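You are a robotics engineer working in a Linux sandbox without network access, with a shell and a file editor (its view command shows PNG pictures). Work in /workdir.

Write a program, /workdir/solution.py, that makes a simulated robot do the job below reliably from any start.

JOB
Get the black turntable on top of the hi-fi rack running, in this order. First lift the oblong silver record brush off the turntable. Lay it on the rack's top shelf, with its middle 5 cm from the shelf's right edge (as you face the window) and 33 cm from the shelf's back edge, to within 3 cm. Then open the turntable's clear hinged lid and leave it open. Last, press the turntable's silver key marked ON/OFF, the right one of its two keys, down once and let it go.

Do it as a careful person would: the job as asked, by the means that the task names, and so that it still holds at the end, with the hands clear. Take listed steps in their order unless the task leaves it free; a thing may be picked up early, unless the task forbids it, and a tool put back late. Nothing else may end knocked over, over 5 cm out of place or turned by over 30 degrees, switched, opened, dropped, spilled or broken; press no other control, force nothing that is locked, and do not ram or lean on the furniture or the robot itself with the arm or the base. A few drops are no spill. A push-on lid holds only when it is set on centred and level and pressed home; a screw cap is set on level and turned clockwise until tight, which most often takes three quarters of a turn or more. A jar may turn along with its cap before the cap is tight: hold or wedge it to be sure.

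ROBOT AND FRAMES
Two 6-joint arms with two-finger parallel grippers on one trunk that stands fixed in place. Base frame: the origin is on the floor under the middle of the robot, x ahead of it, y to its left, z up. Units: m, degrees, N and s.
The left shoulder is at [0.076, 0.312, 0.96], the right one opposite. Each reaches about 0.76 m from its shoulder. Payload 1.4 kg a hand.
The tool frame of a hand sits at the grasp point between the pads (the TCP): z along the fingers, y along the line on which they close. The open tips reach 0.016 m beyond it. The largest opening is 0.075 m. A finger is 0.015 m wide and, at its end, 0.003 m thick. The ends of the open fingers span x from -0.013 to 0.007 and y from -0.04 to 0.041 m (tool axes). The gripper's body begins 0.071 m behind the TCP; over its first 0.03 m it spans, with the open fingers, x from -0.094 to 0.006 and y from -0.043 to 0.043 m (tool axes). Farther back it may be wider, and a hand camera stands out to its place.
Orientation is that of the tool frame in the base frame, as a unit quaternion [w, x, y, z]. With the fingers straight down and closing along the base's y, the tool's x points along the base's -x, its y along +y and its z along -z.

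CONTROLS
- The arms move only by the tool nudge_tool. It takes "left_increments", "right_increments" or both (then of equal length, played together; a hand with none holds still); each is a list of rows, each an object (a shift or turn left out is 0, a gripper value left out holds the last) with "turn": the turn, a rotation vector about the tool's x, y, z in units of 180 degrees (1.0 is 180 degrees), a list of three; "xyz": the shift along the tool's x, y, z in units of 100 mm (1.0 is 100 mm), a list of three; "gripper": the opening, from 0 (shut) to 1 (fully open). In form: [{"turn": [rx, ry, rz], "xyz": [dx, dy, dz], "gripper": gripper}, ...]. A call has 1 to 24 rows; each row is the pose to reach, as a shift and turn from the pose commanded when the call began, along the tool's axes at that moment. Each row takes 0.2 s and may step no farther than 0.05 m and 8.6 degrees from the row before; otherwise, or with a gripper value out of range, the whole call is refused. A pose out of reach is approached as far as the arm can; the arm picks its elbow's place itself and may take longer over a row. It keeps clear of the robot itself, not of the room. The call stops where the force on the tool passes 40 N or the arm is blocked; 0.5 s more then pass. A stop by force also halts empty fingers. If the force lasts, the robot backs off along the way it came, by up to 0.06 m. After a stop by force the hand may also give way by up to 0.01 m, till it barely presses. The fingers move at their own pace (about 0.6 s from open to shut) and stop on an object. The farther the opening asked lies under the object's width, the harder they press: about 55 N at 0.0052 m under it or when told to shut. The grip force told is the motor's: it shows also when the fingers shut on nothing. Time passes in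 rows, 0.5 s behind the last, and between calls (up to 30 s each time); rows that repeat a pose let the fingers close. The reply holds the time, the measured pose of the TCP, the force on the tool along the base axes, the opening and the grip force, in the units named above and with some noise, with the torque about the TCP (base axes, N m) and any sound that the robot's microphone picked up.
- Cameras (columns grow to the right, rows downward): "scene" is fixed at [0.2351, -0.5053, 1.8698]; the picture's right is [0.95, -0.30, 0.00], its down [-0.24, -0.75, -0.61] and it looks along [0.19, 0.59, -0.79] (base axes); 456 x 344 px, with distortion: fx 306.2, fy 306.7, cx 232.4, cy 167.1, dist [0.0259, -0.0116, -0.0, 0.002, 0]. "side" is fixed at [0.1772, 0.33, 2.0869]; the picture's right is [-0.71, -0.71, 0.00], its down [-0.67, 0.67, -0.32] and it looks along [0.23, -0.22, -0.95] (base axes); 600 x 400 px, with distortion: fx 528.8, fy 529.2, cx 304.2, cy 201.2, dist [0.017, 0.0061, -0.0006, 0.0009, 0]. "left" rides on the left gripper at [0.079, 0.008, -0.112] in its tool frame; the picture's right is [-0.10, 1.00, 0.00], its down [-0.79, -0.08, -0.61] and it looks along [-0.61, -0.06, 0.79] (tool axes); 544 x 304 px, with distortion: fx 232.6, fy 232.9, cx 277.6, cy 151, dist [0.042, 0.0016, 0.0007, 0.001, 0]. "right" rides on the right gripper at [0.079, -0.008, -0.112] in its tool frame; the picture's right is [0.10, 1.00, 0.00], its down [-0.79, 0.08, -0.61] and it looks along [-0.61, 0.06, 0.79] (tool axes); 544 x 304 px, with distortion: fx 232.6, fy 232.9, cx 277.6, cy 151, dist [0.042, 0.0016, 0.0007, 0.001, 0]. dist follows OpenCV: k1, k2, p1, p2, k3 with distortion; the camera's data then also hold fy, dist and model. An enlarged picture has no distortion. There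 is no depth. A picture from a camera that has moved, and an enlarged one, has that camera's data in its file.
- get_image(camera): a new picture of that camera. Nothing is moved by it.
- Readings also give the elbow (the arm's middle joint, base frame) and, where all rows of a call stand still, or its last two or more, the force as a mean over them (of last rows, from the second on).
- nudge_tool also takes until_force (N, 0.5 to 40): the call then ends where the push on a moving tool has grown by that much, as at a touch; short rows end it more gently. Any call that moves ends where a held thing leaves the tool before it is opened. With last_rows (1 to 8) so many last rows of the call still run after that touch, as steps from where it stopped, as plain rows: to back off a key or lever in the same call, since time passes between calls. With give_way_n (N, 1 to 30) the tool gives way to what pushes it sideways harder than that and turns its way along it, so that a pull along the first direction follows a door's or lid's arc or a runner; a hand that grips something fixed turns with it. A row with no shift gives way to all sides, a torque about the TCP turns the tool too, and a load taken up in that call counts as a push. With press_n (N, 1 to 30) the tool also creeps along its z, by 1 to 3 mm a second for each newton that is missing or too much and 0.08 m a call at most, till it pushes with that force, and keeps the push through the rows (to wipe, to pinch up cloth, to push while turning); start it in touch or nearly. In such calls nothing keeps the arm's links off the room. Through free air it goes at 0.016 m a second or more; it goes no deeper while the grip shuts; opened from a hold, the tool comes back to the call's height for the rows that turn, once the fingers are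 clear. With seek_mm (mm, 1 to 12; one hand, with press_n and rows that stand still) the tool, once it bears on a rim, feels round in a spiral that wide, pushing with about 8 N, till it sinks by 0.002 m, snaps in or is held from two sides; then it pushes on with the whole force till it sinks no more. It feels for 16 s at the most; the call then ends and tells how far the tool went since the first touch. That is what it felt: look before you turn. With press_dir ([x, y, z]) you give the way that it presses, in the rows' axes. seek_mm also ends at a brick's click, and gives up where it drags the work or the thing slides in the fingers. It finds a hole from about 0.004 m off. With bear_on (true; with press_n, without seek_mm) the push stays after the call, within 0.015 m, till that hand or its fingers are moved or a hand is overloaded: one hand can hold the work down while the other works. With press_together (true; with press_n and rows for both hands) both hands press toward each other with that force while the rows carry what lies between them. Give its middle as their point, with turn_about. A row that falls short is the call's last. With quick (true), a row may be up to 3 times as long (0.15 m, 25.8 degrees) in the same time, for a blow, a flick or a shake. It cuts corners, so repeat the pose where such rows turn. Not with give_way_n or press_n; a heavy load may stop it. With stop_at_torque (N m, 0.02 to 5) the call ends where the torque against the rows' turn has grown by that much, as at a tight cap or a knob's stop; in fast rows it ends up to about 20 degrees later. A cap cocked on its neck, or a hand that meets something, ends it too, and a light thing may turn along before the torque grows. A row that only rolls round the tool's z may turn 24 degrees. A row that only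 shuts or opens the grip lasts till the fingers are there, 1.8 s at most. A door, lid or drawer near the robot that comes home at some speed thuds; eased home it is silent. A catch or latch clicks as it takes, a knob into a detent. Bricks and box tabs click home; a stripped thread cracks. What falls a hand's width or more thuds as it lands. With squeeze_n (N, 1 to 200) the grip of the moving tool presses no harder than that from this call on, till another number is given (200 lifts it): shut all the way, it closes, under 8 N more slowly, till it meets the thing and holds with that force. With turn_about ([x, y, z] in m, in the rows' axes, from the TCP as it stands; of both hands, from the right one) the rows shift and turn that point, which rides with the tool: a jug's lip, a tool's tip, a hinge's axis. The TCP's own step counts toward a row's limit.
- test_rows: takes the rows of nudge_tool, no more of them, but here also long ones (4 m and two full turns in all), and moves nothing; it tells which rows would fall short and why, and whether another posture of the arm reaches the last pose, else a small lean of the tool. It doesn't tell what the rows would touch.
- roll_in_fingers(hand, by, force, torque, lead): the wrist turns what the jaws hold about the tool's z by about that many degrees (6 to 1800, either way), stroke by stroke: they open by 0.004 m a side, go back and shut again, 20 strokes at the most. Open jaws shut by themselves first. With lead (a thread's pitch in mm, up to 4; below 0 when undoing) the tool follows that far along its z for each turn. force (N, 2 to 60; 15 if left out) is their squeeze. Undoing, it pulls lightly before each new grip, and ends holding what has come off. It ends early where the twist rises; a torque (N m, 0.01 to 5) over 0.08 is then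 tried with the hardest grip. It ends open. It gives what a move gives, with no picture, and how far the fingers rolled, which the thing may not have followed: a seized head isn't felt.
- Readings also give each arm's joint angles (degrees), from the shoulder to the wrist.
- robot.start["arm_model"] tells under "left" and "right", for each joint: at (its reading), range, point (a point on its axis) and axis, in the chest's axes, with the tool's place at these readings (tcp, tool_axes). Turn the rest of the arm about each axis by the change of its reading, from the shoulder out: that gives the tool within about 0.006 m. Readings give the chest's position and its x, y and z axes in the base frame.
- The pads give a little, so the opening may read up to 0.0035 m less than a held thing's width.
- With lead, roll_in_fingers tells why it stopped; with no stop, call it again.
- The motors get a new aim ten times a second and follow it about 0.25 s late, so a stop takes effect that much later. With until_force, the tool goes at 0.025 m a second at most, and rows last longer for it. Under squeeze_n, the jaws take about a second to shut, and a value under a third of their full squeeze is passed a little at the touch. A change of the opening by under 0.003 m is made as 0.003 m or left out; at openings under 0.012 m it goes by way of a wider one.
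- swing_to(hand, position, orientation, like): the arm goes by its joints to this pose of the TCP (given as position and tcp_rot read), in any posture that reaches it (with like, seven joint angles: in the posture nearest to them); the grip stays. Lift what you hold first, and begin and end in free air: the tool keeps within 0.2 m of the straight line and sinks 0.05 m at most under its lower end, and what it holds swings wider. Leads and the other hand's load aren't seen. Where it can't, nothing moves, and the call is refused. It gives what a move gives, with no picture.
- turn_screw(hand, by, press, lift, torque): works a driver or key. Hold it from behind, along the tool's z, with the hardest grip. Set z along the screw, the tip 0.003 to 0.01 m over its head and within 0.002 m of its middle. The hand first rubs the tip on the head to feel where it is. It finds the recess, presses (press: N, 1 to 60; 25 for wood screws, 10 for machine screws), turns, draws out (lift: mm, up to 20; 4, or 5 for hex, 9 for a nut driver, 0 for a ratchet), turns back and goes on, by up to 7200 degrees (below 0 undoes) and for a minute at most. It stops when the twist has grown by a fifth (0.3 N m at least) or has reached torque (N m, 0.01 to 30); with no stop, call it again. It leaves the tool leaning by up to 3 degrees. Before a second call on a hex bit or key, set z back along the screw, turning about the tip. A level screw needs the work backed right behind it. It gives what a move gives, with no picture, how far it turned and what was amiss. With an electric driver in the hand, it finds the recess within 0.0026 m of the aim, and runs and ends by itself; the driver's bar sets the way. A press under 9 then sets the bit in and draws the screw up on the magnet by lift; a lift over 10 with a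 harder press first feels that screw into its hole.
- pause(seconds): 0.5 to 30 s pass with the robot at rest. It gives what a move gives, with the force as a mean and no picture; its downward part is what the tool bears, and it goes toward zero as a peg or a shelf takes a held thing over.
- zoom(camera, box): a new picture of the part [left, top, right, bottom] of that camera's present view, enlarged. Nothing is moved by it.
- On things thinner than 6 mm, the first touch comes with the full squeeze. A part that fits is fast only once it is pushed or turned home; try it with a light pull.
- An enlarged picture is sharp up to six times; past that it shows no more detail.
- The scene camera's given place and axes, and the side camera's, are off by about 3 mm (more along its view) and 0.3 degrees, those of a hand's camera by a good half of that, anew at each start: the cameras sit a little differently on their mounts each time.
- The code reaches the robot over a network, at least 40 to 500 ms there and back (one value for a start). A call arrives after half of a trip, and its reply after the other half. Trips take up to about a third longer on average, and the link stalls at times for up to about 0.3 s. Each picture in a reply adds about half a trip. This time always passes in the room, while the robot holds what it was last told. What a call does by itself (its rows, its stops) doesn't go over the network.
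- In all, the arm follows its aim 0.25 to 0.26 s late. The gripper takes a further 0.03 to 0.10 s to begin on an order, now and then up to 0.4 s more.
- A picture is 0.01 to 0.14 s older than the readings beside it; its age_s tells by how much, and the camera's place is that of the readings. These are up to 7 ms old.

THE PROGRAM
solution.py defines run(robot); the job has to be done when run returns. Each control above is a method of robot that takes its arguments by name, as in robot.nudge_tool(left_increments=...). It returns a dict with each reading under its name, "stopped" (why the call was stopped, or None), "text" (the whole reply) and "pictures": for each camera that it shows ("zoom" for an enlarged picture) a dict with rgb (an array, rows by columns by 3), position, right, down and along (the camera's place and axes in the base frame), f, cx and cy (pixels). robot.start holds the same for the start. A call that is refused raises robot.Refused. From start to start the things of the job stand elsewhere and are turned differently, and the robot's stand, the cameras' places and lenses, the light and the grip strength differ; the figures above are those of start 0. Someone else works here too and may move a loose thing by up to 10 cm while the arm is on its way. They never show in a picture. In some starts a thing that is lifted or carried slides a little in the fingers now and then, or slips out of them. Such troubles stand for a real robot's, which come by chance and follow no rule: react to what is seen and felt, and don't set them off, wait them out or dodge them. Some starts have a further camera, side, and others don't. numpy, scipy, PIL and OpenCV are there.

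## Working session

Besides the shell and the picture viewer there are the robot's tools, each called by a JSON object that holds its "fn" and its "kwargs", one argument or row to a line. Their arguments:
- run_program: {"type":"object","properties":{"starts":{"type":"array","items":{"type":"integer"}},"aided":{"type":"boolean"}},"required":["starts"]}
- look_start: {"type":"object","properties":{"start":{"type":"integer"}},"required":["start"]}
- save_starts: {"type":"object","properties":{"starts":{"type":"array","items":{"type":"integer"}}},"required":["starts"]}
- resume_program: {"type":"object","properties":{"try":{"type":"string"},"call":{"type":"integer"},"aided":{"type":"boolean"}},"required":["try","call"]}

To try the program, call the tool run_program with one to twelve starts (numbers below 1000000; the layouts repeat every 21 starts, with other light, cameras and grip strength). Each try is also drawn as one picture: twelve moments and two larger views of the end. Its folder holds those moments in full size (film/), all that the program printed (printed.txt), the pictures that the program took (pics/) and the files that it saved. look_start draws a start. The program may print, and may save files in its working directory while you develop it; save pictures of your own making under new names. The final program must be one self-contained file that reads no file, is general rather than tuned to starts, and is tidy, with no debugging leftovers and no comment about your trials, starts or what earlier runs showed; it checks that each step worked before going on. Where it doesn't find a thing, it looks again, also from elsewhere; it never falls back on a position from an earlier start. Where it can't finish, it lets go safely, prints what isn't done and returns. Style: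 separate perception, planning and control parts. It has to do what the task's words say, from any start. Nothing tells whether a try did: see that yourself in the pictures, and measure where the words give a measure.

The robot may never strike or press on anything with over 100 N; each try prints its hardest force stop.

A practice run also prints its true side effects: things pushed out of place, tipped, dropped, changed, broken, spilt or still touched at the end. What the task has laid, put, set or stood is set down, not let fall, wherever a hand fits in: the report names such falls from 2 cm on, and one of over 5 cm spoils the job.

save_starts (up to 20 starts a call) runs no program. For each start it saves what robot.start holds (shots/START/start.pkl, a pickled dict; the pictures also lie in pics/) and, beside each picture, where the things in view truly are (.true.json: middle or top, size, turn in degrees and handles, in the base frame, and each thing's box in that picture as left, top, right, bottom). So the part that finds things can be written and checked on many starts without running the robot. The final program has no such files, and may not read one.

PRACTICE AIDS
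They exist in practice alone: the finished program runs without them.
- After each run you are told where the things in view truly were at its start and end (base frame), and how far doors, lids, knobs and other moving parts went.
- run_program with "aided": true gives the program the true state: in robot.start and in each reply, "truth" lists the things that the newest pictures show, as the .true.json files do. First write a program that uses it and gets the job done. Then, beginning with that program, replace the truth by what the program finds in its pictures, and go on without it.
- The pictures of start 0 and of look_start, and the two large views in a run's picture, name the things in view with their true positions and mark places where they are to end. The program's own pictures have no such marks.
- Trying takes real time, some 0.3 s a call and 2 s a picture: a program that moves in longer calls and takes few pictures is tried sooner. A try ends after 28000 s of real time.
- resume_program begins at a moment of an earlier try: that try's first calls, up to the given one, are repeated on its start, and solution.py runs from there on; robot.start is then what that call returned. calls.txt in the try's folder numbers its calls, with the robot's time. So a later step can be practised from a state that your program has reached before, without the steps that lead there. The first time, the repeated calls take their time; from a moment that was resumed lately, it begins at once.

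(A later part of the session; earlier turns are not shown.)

{"fn": "run_program", "kwargs": {
  "starts": [29,37,10,11,12,108],
  "aided": true
}}

```text
start 29: the program ran to its end; ended at 175 s after 112 calls; force stops 0; side effects: none; picture: runs/017_start29/film.png
truly, at the start (base frame, m): carbon record brush middle [0.554, -0.119, 1.062], turned -45.0 degrees; turntable lid middle [0.654, -0.154, 1.028], turned to -0.0 degrees (shut 0.0, open 75.0); black turntable start key middle [0.427, -0.16, 0.98], slid to -0.0 (shut 0.0, open 0.002); red ornament middle [0.354, -0.211, 0.649], turned -135.0 degrees; black turntable cue lever middle [0.57, -0.324, 0.985], turned to -0.0 degrees (shut 0.0, open 50.0); black turntable speed key middle [0.455, -0.132, 0.98], slid to -0.0 (shut 0.0, open 0.002); fir cone middle [0.051, -0.587, 0.967], turned -141.0 degrees; brass weight middle [0.672, 0.086, 0.986], turned -135.0 degrees; black turntable arm tube middle [0.629, -0.341, 1.022], turned to -0.1 degrees (shut 0.0, open 14.0); black turntable tonearm middle [0.634, -0.346, 1.016], turned to -0.0 degrees (shut 0.0, open 51.0); fir cone middle [0.619, -0.004, 0.791], turned -131.0 degrees; disc player pause key middle [0.479, -0.083, 0.701], slid to -0.0 (shut 0.0, open 0.002); disc player open key middle [0.543, -0.02, 0.701], slid to -0.0 (shut 0.0, open 0.002); disc player play key middle [0.508, -0.055, 0.701], slid to -0.0 (shut 0.0, open 0.002); stylus box middle [0.776, 0.125, 0.899], turned -135.0 degrees; stylus box lid middle [0.775, 0.126, 0.916], turned to -0.0 degrees (shut 0.0, open 105.0)
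truly, at the end (base frame, m): carbon record brush middle [0.385, -0.29, 0.904], turned -19.0 degrees; turntable lid middle [0.787, -0.287, 1.188], turned to 73.6 degrees (shut 0.0, open 75.0); black turntable start key middle [0.427, -0.16, 0.98], slid to -0.0 (shut 0.0, open 0.002); fir cone middle [0.051, -0.587, 0.967], turned -141.0 degrees; fir cone middle [-0.075, -0.639, 0.965], turned 31.0 degrees; black turntable cue lever middle [0.57, -0.324, 0.985], turned to -0.0 degrees (shut 0.0, open 50.0); brass weight middle [0.672, 0.086, 0.986], turned -135.0 degrees; black turntable arm tube middle [0.629, -0.341, 1.022], turned to -0.1 degrees (shut 0.0, open 14.0); black turntable speed key middle [0.455, -0.132, 0.98], slid to -0.0 (shut 0.0, open 0.002); black turntable tonearm middle [0.634, -0.346, 1.016], turned to 0.0 degrees (shut 0.0, open 51.0)
truly, parts that move: turntable lid turns from 0 (shut) to 75 (open) degrees: -0 at the start, -0 to 73.6 on the way, 73.6 at the end; black turntable start key slides from 0 (shut) to 2 (open) mm: -0 at the start, -0 to 2 on the way, -0 at the end; black turntable cue lever turns from 0 (shut) to 50 (open) degrees: -0 at the start, -0 to -0 on the way, -0 at the end; black turntable speed key slides from 0 (shut) to 2 (open) mm: -0 at the start, -0 to -0 on the way, -0 at the end; black turntable arm tube turns from 0 (shut) to 14 (open) degrees: -0.1 at the start, -0.1 to -0.1 on the way, -0.1 at the end; black turntable tonearm turns from 0 (shut) to 51 (open) degrees: -0 at the start, -0 to -0 on the way, 0 at the end; disc player pause key slides from 0 (shut) to 2 (open) mm: -0 at the start, -0 to -0 on the way, -0 at the end; disc player open key slides from 0 (shut) to 2 (open) mm: -0 at the start, -0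 to -0 on the way, -0 at the end
Done: the brush lies on the shelf, the lid is open and the turntable runs.

start 37: the program ran to its end; ended at 213 s after 112 calls; force stops 0; side effects: none; picture: runs/017_start37/film.png
truly, at the start (base frame, m): carbon record brush middle [0.541, -0.115, 1.062], turned -45.0 degrees; turntable lid middle [0.654, -0.154, 1.028], turned to -0.0 degrees (shut 0.0, open 75.0); black turntable start key middle [0.427, -0.16, 0.98], slid to -0.0 (shut 0.0, open 0.002); red ornament middle [0.354, -0.211, 0.649], turned -135.0 degrees; black turntable cue lever middle [0.57, -0.324, 0.985], turned to -0.0 degrees (shut 0.0, open 50.0); black turntable speed key middle [0.455, -0.132, 0.98], slid to -0.0 (shut 0.0, open 0.002); fir cone middle [0.051, -0.587, 0.967], turned -141.0 degrees; disc player stop key middle [0.453, -0.11, 0.701], slid to -0.0 (shut 0.0, open 0.002); black turntable arm tube middle [0.629, -0.341, 1.022], turned to -0.1 degrees (shut 0.0, open 14.0); brass weight middle [0.672, 0.086, 0.986], turned -135.0 degrees; black turntable tonearm middle [0.634, -0.346, 1.016], turned to -0.0 degrees (shut 0.0, open 51.0); fir cone middle [0.619, -0.004, 0.791], turned -131.0 degrees; disc player pause key middle [0.479, -0.083, 0.701], slid to -0.0 (shut 0.0, open 0.002); disc player open key middle [0.543, -0.02, 0.701], slid to -0.0 (shut 0.0, open 0.002); disc player play key middle [0.508, -0.055, 0.701], slid to -0.0 (shut 0.0, open 0.002); stylus box middle [0.776, 0.125, 0.899], turned -135.0 degrees
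truly, at the end (base frame, m): carbon record brush middle [0.383, -0.293, 0.904], turned -19.0 degrees; turntable lid middle [0.786, -0.286, 1.188], turned to 73.2 degrees (shut 0.0, open 75.0); black turntable start key middle [0.427, -0.16, 0.98], slid to -0.0 (shut 0.0, open 0.002); fir cone middle [0.051, -0.587, 0.967], turned -141.0 degrees; black turntable cue lever middle [0.57, -0.324, 0.985], turned to -0.0 degrees (shut 0.0, open 50.0); fir cone middle [-0.075, -0.639, 0.965], turned 31.0 degrees; black turntable arm tube middle [0.629, -0.341, 1.022], turned to -0.1 degrees (shut 0.0, open 14.0); black turntable speed key middle [0.455, -0.132, 0.98], slid to -0.0 (shut 0.0, open 0.002); black turntable tonearm middle [0.634, -0.346, 1.016], turned to 0.0 degrees (shut 0.0, open 51.0); brass weight middle [0.672, 0.086, 0.986], turned -135.0 degrees
truly, parts that move: turntable lid turns from 0 (shut) to 75 (open) degrees: -0 at the start, -0 to 73.2 on the way, 73.2 at the end; black turntable start key slides from 0 (shut) to 2 (open) mm: -0 at the start, -0 to 2 on the way, -0 at the end; black turntable cue lever turns from 0 (shut) to 50 (open) degrees: -0 at the start, -0 to -0 on the way, -0 at the end; black turntable speed key slides from 0 (shut) to 2 (open) mm: -0 at the start, -0 to -0 on the way, -0 at the end; disc player stop key slides from 0 (shut) to 2 (open) mm: -0 at the start, -0 to -0 on the way, -0 at the end; black turntable arm tube turns from 0 (shut) to 14 (open) degrees: -0.1 at the start, -0.1 to -0.1 on the way, -0.1 at the end; black turntable tonearm turns from 0 (shut) to 51 (open) degrees: -0 at the start, -0 to -0 on the way, 0 at the end; disc player pause key slides from 0 (shut) to 2 (open) mm: -0 at the start, -0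 to -0 on the way, -0 at the end
Done: the brush lies on the shelf, the lid is open and the turntable runs.

start 10: the program ran to its end; ended at 195 s after 108 calls; force stops 0; side effects: none; picture: runs/017_start10/film.png
truly, at the start (base frame, m): carbon record brush middle [0.558, 0.074, 1.062], turned 0.0 degrees; turntable lid middle [0.621, 0.204, 1.028], turned to -0.0 degrees (shut 0.0, open 75.0); black turntable start key middle [0.465, 0.039, 0.98], slid to -0.0 (shut 0.0, open 0.002); brass weight middle [0.465, 0.386, 0.986], turned -90.0 degrees; fir cone middle [0.501, -0.528, 0.967], turned -96.0 degrees; stylus box lid middle [0.509, 0.487, 0.916], turned to -0.0 degrees (shut 0.0, open 105.0); stylus box middle [0.51, 0.487, 0.899], turned -90.0 degrees; red ornament middle [0.45, -0.049, 0.649], turned -90.0 degrees; disc player next key middle [0.448, 0.016, 0.701], slid to -0.0 (shut 0.0, open 0.002); right speaker grille middle [0.423, -0.599, 0.639], turned -102.0 degrees; black turntable speed key middle [0.465, 0.079, 0.98], slid to -0.0 (shut 0.0, open 0.002); disc player back key middle [0.448, 0.052, 0.701], slid to -0.0 (shut 0.0, open 0.002); disc player power key middle [0.448, 0.385, 0.675], slid to -0.0 (shut 0.0, open 0.002); right loudspeaker middle [0.541, -0.624, 0.638], turned -102.0 degrees; disc player stop key middle [0.448, 0.092, 0.701], slid to -0.0 (shut 0.0, open 0.002); black turntable cue lever middle [0.682, 0.024, 0.985], turned to -0.0 degrees (shut 0.0, open 50.0)
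truly, at the end (base frame, m): carbon record brush middle [0.537, -0.093, 0.904], turned 28.0 degrees; turntable lid middle [0.802, 0.204, 1.187], turned to 71.5 degrees (shut 0.0, open 75.0); black turntable start key middle [0.465, 0.039, 0.98], slid to -0.0 (shut 0.0, open 0.002); brass weight middle [0.465, 0.386, 0.986], turned -90.0 degrees; fir cone middle [0.501, -0.528, 0.967], turned -96.0 degrees; stylus box lid middle [0.509, 0.487, 0.916], turned to -0.0 degrees (shut 0.0, open 105.0); stylus box middle [0.51, 0.487, 0.899], turned -90.0 degrees; black turntable speed key middle [0.465, 0.079, 0.98], slid to -0.0 (shut 0.0, open 0.002)
truly, parts that move: turntable lid turns from 0 (shut) to 75 (open) degrees: -0 at the start, -0 to 71.5 on the way, 71.5 at the end; black turntable start key slides from 0 (shut) to 2 (open) mm: -0 at the start, -0 to 2 on the way, -0 at the end; stylus box lid turns from 0 (shut) to 105 (open) degrees: -0 at the start, -0 to -0 on the way, -0 at the end; disc player next key slides from 0 (shut) to 2 (open) mm: -0 at the start, -0 to -0 on the way, -0 at the end; black turntable speed key slides from 0 (shut) to 2 (open) mm: -0 at the start, -0 to -0 on the way, -0 at the end; disc player back key slides from 0 (shut) to 2 (open) mm: -0 at the start, -0 to -0 on the way, -0 at the end; disc player power key slides from 0 (shut) to 2 (open) mm: -0 at the start, -0 to -0 on the way, -0 at the end; disc player stop key slides from 0 (shut) to 2 (open) mm: -0 at the start, -0 to -0 on the way, -0 at the end
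Done: the brush lies on the shelf, the lid is open and the turntable runs.

start 11: the program ran to its end; ended at 183 s after 115 calls; force stops 0; side effects: none; picture: runs/017_start11/film.png
truly, at the start (base frame, m): carbon record brush middle [0.561, 0.048, 1.062], turned 0.0 degrees; turntable lid middle [0.571, 0.254, 1.028], turned to -0.0 degrees (shut 0.0, open 75.0); black turntable start key middle [0.415, 0.089, 0.98], slid to -0.0 (shut 0.0, open 0.002); brass weight middle [0.415, 0.436, 0.986], turned -90.0 degrees; fir cone middle [0.451, -0.478, 0.967], turned -96.0 degrees; stylus box lid middle [0.459, 0.537, 0.916], turned to -0.0 degrees (shut 0.0, open 105.0); stylus box middle [0.46, 0.537, 0.899], turned -90.0 degrees; fir cone middle [0.399, -0.605, 0.965], turned 76.0 degrees; right speaker grille middle [0.373, -0.549, 0.639], turned -102.0 degrees; black turntable speed key middle [0.415, 0.129, 0.98], slid to -0.0 (shut 0.0, open 0.002); red ornament middle [0.4, 0.001, 0.649], turned -90.0 degrees; right loudspeaker middle [0.491, -0.574, 0.638], turned -102.0 degrees; record middle [0.59, 0.304, 0.995], turned -90.0 degrees; black turntable platter middle [0.59, 0.304, 0.981], turned to -0.0 degrees (shut 0.0, open 360.0); disc player power key middle [0.398, 0.435, 0.675], slid to -0.0 (shut 0.0, open 0.002); disc player next key middle [0.398, 0.066, 0.701], slid to -0.0 (shut 0.0, open 0.002)
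truly, at the end (base frame, m): carbon record brush middle [0.474, -0.044, 0.904], turned 18.0 degrees; turntable lid middle [0.758, 0.254, 1.188], turned to 73.2 degrees (shut 0.0, open 75.0); black turntable start key middle [0.415, 0.089, 0.98], slid to -0.0 (shut 0.0, open 0.002); fir cone middle [0.451, -0.478, 0.967], turned -96.0 degrees; brass weight middle [0.415, 0.436, 0.986], turned -90.0 degrees; fir cone middle [0.399, -0.605, 0.965], turned 76.0 degrees; stylus box lid middle [0.459, 0.537, 0.916], turned to -0.0 degrees (shut 0.0, open 105.0); stylus box middle [0.46, 0.537, 0.899], turned -90.0 degrees; black turntable speed key middle [0.415, 0.129, 0.98], slid to -0.0 (shut 0.0, open 0.002)
truly, parts that move: turntable lid turns from 0 (shut) to 75 (open) degrees: -0 at the start, -0 to 73.2 on the way, 73.2 at the end; black turntable start key slides from 0 (shut) to 2 (open) mm: -0 at the start, -0 to 2 on the way, -0 at the end; stylus box lid turns from 0 (shut) to 105 (open) degrees: -0 at the start, -0 to -0 on the way, -0 at the end; black turntable speed key slides from 0 (shut) to 2 (open) mm: -0 at the start, -0 to -0 on the way, -0 at the end; black turntable platter turns from 0 (shut) to 360 (open) degrees: -0 at the start, -0 to 1989.9 on the way, 1989.9 at the end; disc player power key slides from 0 (shut) to 2 (open) mm: -0 at the start, -0 to -0 on the way, -0 at the end; disc player next key slides from 0 (shut) to 2 (open) mm: -0 at the start, -0 to -0 on the way, -0 at the end; disc player back key slides from 0 (shut) to 2 (open) mm: -0 at the start, -0 to -0 on the way, -0 at the end
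Done: the brush lies on the shelf, the lid is open and the turntable runs.

start 12: the program ran to its end; ended at 229 s after 128 calls; force stops 0; side effects: none; picture: runs/017_start12/film.png
truly, at the start (base frame, m): carbon record brush middle [0.533, 0.176, 1.062], turned 0.0 degrees; turntable lid middle [0.571, 0.254, 1.028], turned to -0.0 degrees (shut 0.0, open 75.0); black turntable start key middle [0.415, 0.089, 0.98], slid to -0.0 (shut 0.0, open 0.002); brass weight middle [0.415, 0.436, 0.986], turned -90.0 degrees; fir cone middle [0.451, -0.478, 0.967], turned -96.0 degrees; stylus box lid middle [0.459, 0.537, 0.916], turned to -0.0 degrees (shut 0.0, open 105.0); stylus box middle [0.46, 0.537, 0.899], turned -90.0 degrees; right speaker grille middle [0.373, -0.549, 0.639], turned -102.0 degrees; right loudspeaker middle [0.491, -0.574, 0.638], turned -102.0 degrees; red ornament middle [0.4, 0.001, 0.649], turned -90.0 degrees; black turntable speed key middle [0.415, 0.129, 0.98], slid to -0.0 (shut 0.0, open 0.002); record middle [0.59, 0.304, 0.995], turned -90.0 degrees; black turntable platter middle [0.59, 0.304, 0.981], turned to -0.0 degrees (shut 0.0, open 360.0); disc player power key middle [0.398, 0.435, 0.675], slid to -0.0 (shut 0.0, open 0.002); disc player next key middle [0.398, 0.066, 0.701], slid to -0.0 (shut 0.0, open 0.002); disc tray middle [0.491, 0.375, 0.726], slid to 0.0 (shut 0.0, open 0.15)
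truly, at the end (base frame, m): carbon record brush middle [0.47, -0.047, 0.904], turned 14.0 degrees; turntable lid middle [0.76, 0.254, 1.188], turned to 73.7 degrees (shut 0.0, open 75.0); black turntable start key middle [0.415, 0.089, 0.98], slid to -0.0 (shut 0.0, open 0.002); fir cone middle [0.451, -0.478, 0.967], turned -96.0 degrees; brass weight middle [0.415, 0.436, 0.986], turned -90.0 degrees; fir cone middle [0.399, -0.605, 0.965], turned 76.0 degrees; stylus box lid middle [0.459, 0.537, 0.916], turned to -0.0 degrees (shut 0.0, open 105.0); black turntable speed key middle [0.415, 0.129, 0.98], slid to -0.0 (shut 0.0, open 0.002)
truly, parts that move: turntable lid turns from 0 (shut) to 75 (open) degrees: -0 at the start, -0 to 73.7 on the way, 73.7 at the end; black turntable start key slides from 0 (shut) to 2 (open) mm: -0 at the start, -0 to 2 on the way, -0 at the end; stylus box lid turns from 0 (shut) to 105 (open) degrees: -0 at the start, -0 to -0 on the way, -0 at the end; black turntable speed key slides from 0 (shut) to 2 (open) mm: -0 at the start, -0 to -0 on the way, -0 at the end; black turntable platter turns from 0 (shut) to 360 (open) degrees: -0 at the start, -0 to 927.8 on the way, 927.8 at the end; disc player power key slides from 0 (shut) to 2 (open) mm: -0 at the start, -0 to -0 on the way, -0 at the end; disc player next key slides from 0 (shut) to 2 (open) mm: -0 at the start, -0 to -0 on the way, -0 at the end; disc tray slides from 0 (shut) to 150 (open) mm: 0 at the start, 0 to 0 on the way, 0 at the end
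the left arm stopped: stopped in row 3 (left hand): the held thing left the tool; the commanded pose is now the measured one
Done: the brush lies on the shelf, the lid is open and the turntable runs.

start 108: the program ran to its end; ended at 170 s after 110 calls; force stops 0; side effects: none; picture: runs/017_start108/film.png
truly, at the start (base frame, m): carbon record brush middle [0.509, -0.01, 1.062], turned 0.0 degrees; turntable lid middle [0.621, 0.204, 1.028], turned to -0.0 degrees (shut 0.0, open 75.0); black turntable start key middle [0.465, 0.039, 0.98], slid to -0.0 (shut 0.0, open 0.002); brass weight middle [0.465, 0.386, 0.986], turned -90.0 degrees; fir cone middle [0.501, -0.528, 0.967], turned -96.0 degrees; stylus box lid middle [0.509, 0.487, 0.916], turned to -0.0 degrees (shut 0.0, open 105.0); stylus box middle [0.51, 0.487, 0.899], turned -90.0 degrees; red ornament middle [0.45, -0.049, 0.649], turned -90.0 degrees; disc player next key middle [0.448, 0.016, 0.701], slid to -0.0 (shut 0.0, open 0.002); fir cone middle [0.449, -0.655, 0.965], turned 76.0 degrees; right speaker grille middle [0.423, -0.599, 0.639], turned -102.0 degrees; black turntable speed key middle [0.465, 0.079, 0.98], slid to -0.0 (shut 0.0, open 0.002); disc player back key middle [0.448, 0.052, 0.701], slid to -0.0 (shut 0.0, open 0.002); disc player power key middle [0.448, 0.385, 0.675], slid to -0.0 (shut 0.0, open 0.002); disc player stop key middle [0.448, 0.092, 0.701], slid to -0.0 (shut 0.0, open 0.002); right loudspeaker middle [0.541, -0.624, 0.638], turned -102.0 degrees
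truly, at the end (base frame, m): carbon record brush middle [0.528, -0.091, 0.904], turned 23.0 degrees; turntable lid middle [0.807, 0.204, 1.188], turned to 73.0 degrees (shut 0.0, open 75.0); black turntable start key middle [0.465, 0.039, 0.98], slid to -0.0 (shut 0.0, open 0.002); fir cone middle [0.501, -0.528, 0.967], turned -96.0 degrees; brass weight middle [0.465, 0.386, 0.986], turned -90.0 degrees; stylus box lid middle [0.509, 0.487, 0.916], turned to -0.0 degrees (shut 0.0, open 105.0); stylus box middle [0.51, 0.487, 0.899], turned -90.0 degrees; fir cone middle [0.449, -0.655, 0.965], turned 76.0 degrees; black turntable speed key middle [0.465, 0.079, 0.98], slid to -0.0 (shut 0.0, open 0.002)
truly, parts that move: turntable lid turns from 0 (shut) to 75 (open) degrees: -0 at the start, -0 to 73 on the way, 73 at the end; black turntable start key slides from 0 (shut) to 2 (open) mm: -0 at the start, -0 to 2 on the way, -0 at the end; stylus box lid turns from 0 (shut) to 105 (open) degrees: -0 at the start, -0 to -0 on the way, -0 at the end; disc player next key slides from 0 (shut) to 2 (open) mm: -0 at the start, -0 to -0 on the way, -0 at the end; black turntable speed key slides from 0 (shut) to 2 (open) mm: -0 at the start, -0 to -0 on the way, -0 at the end; disc player back key slides from 0 (shut) to 2 (open) mm: -0 at the start, -0 to -0 on the way, -0 at the end; disc player power key slides from 0 (shut) to 2 (open) mm: -0 at the start, -0 to -0 on the way, -0 at the end; disc player stop key slides from 0 (shut) to 2 (open) mm: -0 at the start, -0 to -0 on the way, -0 at the end
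Done: the brush lies on the shelf, the lid is open and the turntable runs.
```

```bash
cd /workdir; python dev/sum.py '017*' | cut -c1-800; sed -n '/PLAN Transfer/,/PLAN Stroke/p' runs/017_start12/trace.txt | cut -c1-135 | grep -v PLAN | head -40
```

```text
== 017_start10
 10  20.2 l move [-93 -129 1113] p47 lag [-2 1 5] F [1 -0 -1] [1 -0 3] op75  | b[-57 -128 1062][0 0] lid -0.0  
 11  20.2   SEE find_brush_end [1,-2,3] q0.90  | b[-57 -128 1062][0 0] lid -0.0
 12  22.8 l take_b [-88 -132 1067] p46 lag [1 0 -4] F [-1 0 1] [6 -3 5] op75  | b[-57 -128 1062][0 0] lid -0.0  
 13  26.0 l take [-88 -133 1067] p46 lag [1 -1 -4] F [-1 0 1] [3 -1 0] op27  | b[-57 -129 1062][1 1] lid -0.0  
 15  28.7 l move [-90 -133 1112] p47 lag [0 0 0] F [0 0 0] [0 -0 0] op0  | b[-55 -126 1062][-2 0] lid -0.0 stopped in row 3 (left hand)
 16  29.6 l move [-90 -132 1111] p47 lag [-0 -0 0] F [0 0 -0] [2 -1 3] op0  | b[-55 -126 1062][-2 0] lid -0.0  
 18  36.9 l move [-468 237 1038] p30 lag [-0 -3 -0] F [0 1 -1] [2 -2 -2] op0  | b[-55 -126 1062][-2 0] lid -0.0  
 19  36.9   SEE brush [-55 -127 1044] -2 q0.66  | b[-55 -126 1062][-2 0] lid -0.0
 20  36.9   SEE brush [-53 -128 1044] -0 q0.72  | b[-55 -126 1062][-2 0] lid -0.0
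 20  36.9   SEE brush [-20 -340 886] 3 q0.28  | b[-55 -126 1062][-2 0] lid -0.0
 21  36.9   SEE brush [-21 -341 886] 2 q0.27  | b[-55 -126 1062][-2 0] lid -0.0
 23  48.5 l move [-88 -126 1112] p47 lag [-3 2 4] F [1 -0 -1] [-4 2 -2] op74  | b[-55 -126 1062][-2 0] lid -0.0  
 24  48.5   SEE find_brush_end [-2,-1,3] q0.91  | b[-55 -126 1062][-2 0] lid -0.0
 25  51.0 l take_b [-86 -128 1067] p46 lag [1 -0 -4] F [-1 0 1] [5 -2 2] op74  | b[-55 -126 1062][-2 0] lid -0.0  
 26  54.2 l take [-86 -128 1067] p46 lag [1 -0 -4] F [-1 0 1] [2 -1 1] op28  | b[-55 -125 1062][-1 1] lid -0.0  
 28  56.0 l move [-89 -128 1108] p46 lag [-2 1 -3] F [-0 -0 0] [-6 2 -5] op28  | b[-57 -124 1104][-1 1] lid -0.0  
 29  56.0   SEE find_brush_end [1,0,-2] q0.78  | b[-57 -124 1104][-1 1] lid -0.0
 29  56.0   SEE find_brush_end [3,-0,-2] q0.84  | b[-57 -124 1104][-1 1] lid -0.0
 29  56.0   SEE brush_slid False  | b[-57 -124 1104][-1 1] lid -0.0
 31  64.1 l move [-155 -359 941] p46 lag [-3 -1 -9] F [-0 -0 2] [6 -11 2] op28  | b[-125 -350 935][14 3] lid -0.0  
 32  65.7 l set_do [-154 -358 929] p46 lag [-2 1 -8] F [-1 -0 2] [4 -6 -0] op28  | b[-125 -348 923][14 3] lid -0.0  
 33  66.9 l set_do [-153 -359 926] p47 lag [-1 -0 -5] F [-0 -0 1] [5 -8 2] op28  | b[-124 -349 920][14 3] lid -0.0  
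 34  68.1 l set_do [-154 -358 920] p47 lag [-2 0 -5] F [-0 -0 1] [2 -5 0] op28  | b[-124 -348 914][14 3] lid -0.0  
 35  69.2 l set_do [-154 -358 914] p47 lag [-2 1 -5] F [-0 -0 1] [2 -4 0] op28  | b[-124 -348 908][14 3] lid -0.0  
 36  70.5 l set_do [-153 -359 910] p47 lag [-1 -0 -3] F [-0 -0 0] [2 -4 0] op28  | b[-123 -349 905][14 2] lid -0.0  
 37  71.6 l set_do [-151 -360 910] p47 lag [1 -2 3] F [0 -0 -1] [2 -4 1] op28  | b[-121 -350 905][15 1] lid -0.0  
 38  72.8 l set_do [-151 -361 908] p48 lag [1 -2 7] F [1 -0 -2] [2 -6 5] op28  | b[-120 -351 904][15 1] lid -0.0  
 39  74.0 l set_do [-150 -361 908] p48 lag [2 -2 13] F [2 -0 -3] [2 -4 5] op28  | b[-120 -351 904][14 1] lid -0.0  
 40  75.2 l relax [-150 -361 909] p48 lag [-0 -1 1] F [0 -0 -0] [2 -6 4] op28  | b[-120 -351 904][15 1] lid -0.0  
 41  76.6 l releas [-150 -361 909] p48 lag [-0 -1 1] F [0 0 -0] [1 -2 0] op52  | b[-120 -351 904][14 0] lid -0.0  
 42  78.0 l move [-152 -358 943] p47 lag [-0 1 -7] F [-1 -0 1] [0 1 -2] op52  | b[-120 -351 904][14 0] lid -0.0  
 43  78.0   SEE find_brush_end [0,-4,3] q0.88  | b[-120 -351 904][14 0] lid -0.0
 45  89.6 l move [-467 241 1040] p30 lag [1 1 2] F [0 0 -1] [2 1 2] op52  | b[-120 -351 904][14 0] lid -0.0  
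 46  89.6   SEE brush [-121 -338 886] -1 q0.39  | b[-120 -351 904][14 0] lid -0.0Traceback (most recent call last):
  File "/workdir/dev/sum.py", line 15, in <module>
    if last!=n and float(m.group(3))>0.33: out.append('c%s see%s%s q%s'%((n,)+m.groups())+(' b'+b.group(1) if b else ''))
                         ^^^^^^^
AttributeError: 'NoneType' object has no attribute 'group'
```

View /workdir/runs/017_start12/film.png

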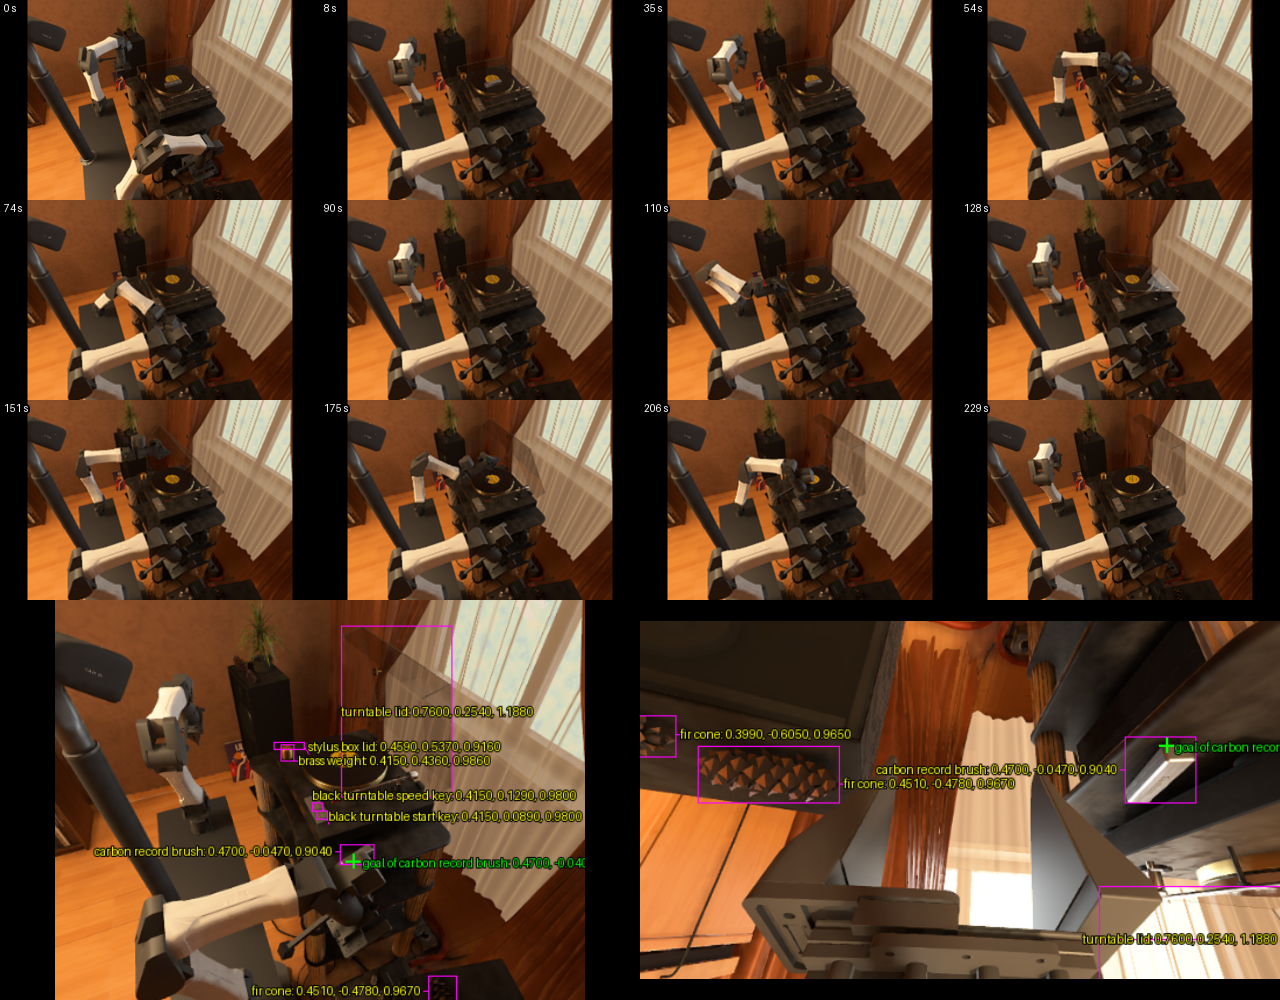

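```bash
cd /workdir && wc -l src/*.py dev/*.py && cat dev/build.sh && cat dev/sum.py
```

```text
  207 src/1_model.py
  303 src/2_perception.py
  312 src/3_planning.py
  492 src/4_control.py
   85 dev/aid.py
   44 dev/common.py
   12 dev/crops.py
   26 dev/e1.py
   25 dev/e2.py
   16 dev/e3.py
   48 dev/e4.py
   20 dev/e5.py
   10 dev/env.py
   15 dev/forces.py
   11 dev/hands.py
  137 dev/lib0.py
    1 dev/model0.py
    8 dev/show.py
   26 dev/sum.py
   20 dev/t_all.py
   13 dev/t_end.py
   23 dev/t_perc.py
   19 dev/t_plan.py
 1873 total
#!/bin/bash
# build.sh [dev [noside-expr]]
cd /workdir; cat src/[1-4]_*.py > solution.py
if [ "$1" = dev ]; then cat dev/aid.py >> solution.py; echo "def NO_SIDE(robot): return ${2:-False}" >> solution.py; fi
python -c "import ast;ast.parse(open('solution.py').read())"
# sum.py RUNGLOB : compact summary of traces
import sys,glob,re,os
for d in sorted(sum([glob.glob('/workdir/runs/'+g) for g in sys.argv[1:]],[])):
    if not os.path.exists(d+'/trace.txt'): continue
    print('==',os.path.basename(d)); out=[]; np_=0; last=None
    for l in open(d+'/trace.txt'):
        l=l.rstrip(); n=l.split()[0]
        b=re.search(r'\| b(\[.*?\]\[.*?\]) lid (\S+)',l)
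        if ' push ' in l: np_+=1
        if 'stopped in' in l or 'out of reach' in l: out.append('\n   !!c'+n+' '+l[10:30]+re.sub(r'.*(stopped in)',r'\1',l)[:110]+'\n')
        if 'PLAN Transfer' in l:
            m=re.search(r"side='(\w).*pitch=(\d+).*along=([\d.]+), height=([\d.]+).*?yaw=(-?\d+).*put=Place\(x=(\S+), y=(\S+), z=(\S+), yaw=(-?\d+)",l); out.append('T(%s p%s a%s h%s y%s >%s,%s,%s,%s)'%m.groups())
        elif 'SEE brush' in l:
            m=re.search(r'SEE brush (\[.*?\]) (\S+) q(\S+)',l)
            if last!=n and float(m.group(3))>0.33: out.append('c%s see%s%s q%s'%((n,)+m.groups())+(' b'+b.group(1) if b else ''))
            last=n
        elif 'find_lid' in l:
            m=re.search(r'find_lid \((\S+), (\S{3})',l); out.append('lid(%dp %s q%s%s)'%(np_,m.group(1),m.group(2),' t'+b.group(2) if b else '')); np_=0
        elif 'find_start_key' in l: out.append('key'+re.search(r'\]\), (\S{4})',l).group(1))
        elif 'find_brush_end' in l: out.append('e'+''.join(l.split('find_brush_end')[1].split()[:2]))
        elif 'brush_slid' in l: out.append('SLID' if 'True' in l else '')
        elif 'SEE find_' in l and 'deck' not in l and 'shelf' not in l: out.append('c%s '%n+re.sub(r'(\.\d{3})\d+',r'\1',l[16:].split('|')[0]).replace('array','').replace(' ',''))
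        elif 'click' in l: out.append('click')
        elif 'label_turned' in l: out.append(l.split('label_turned')[1].split()[0][0])
        elif 'deck error' in l: out.append('END '+l[10:])
    print('  ',' '.join(out))
```

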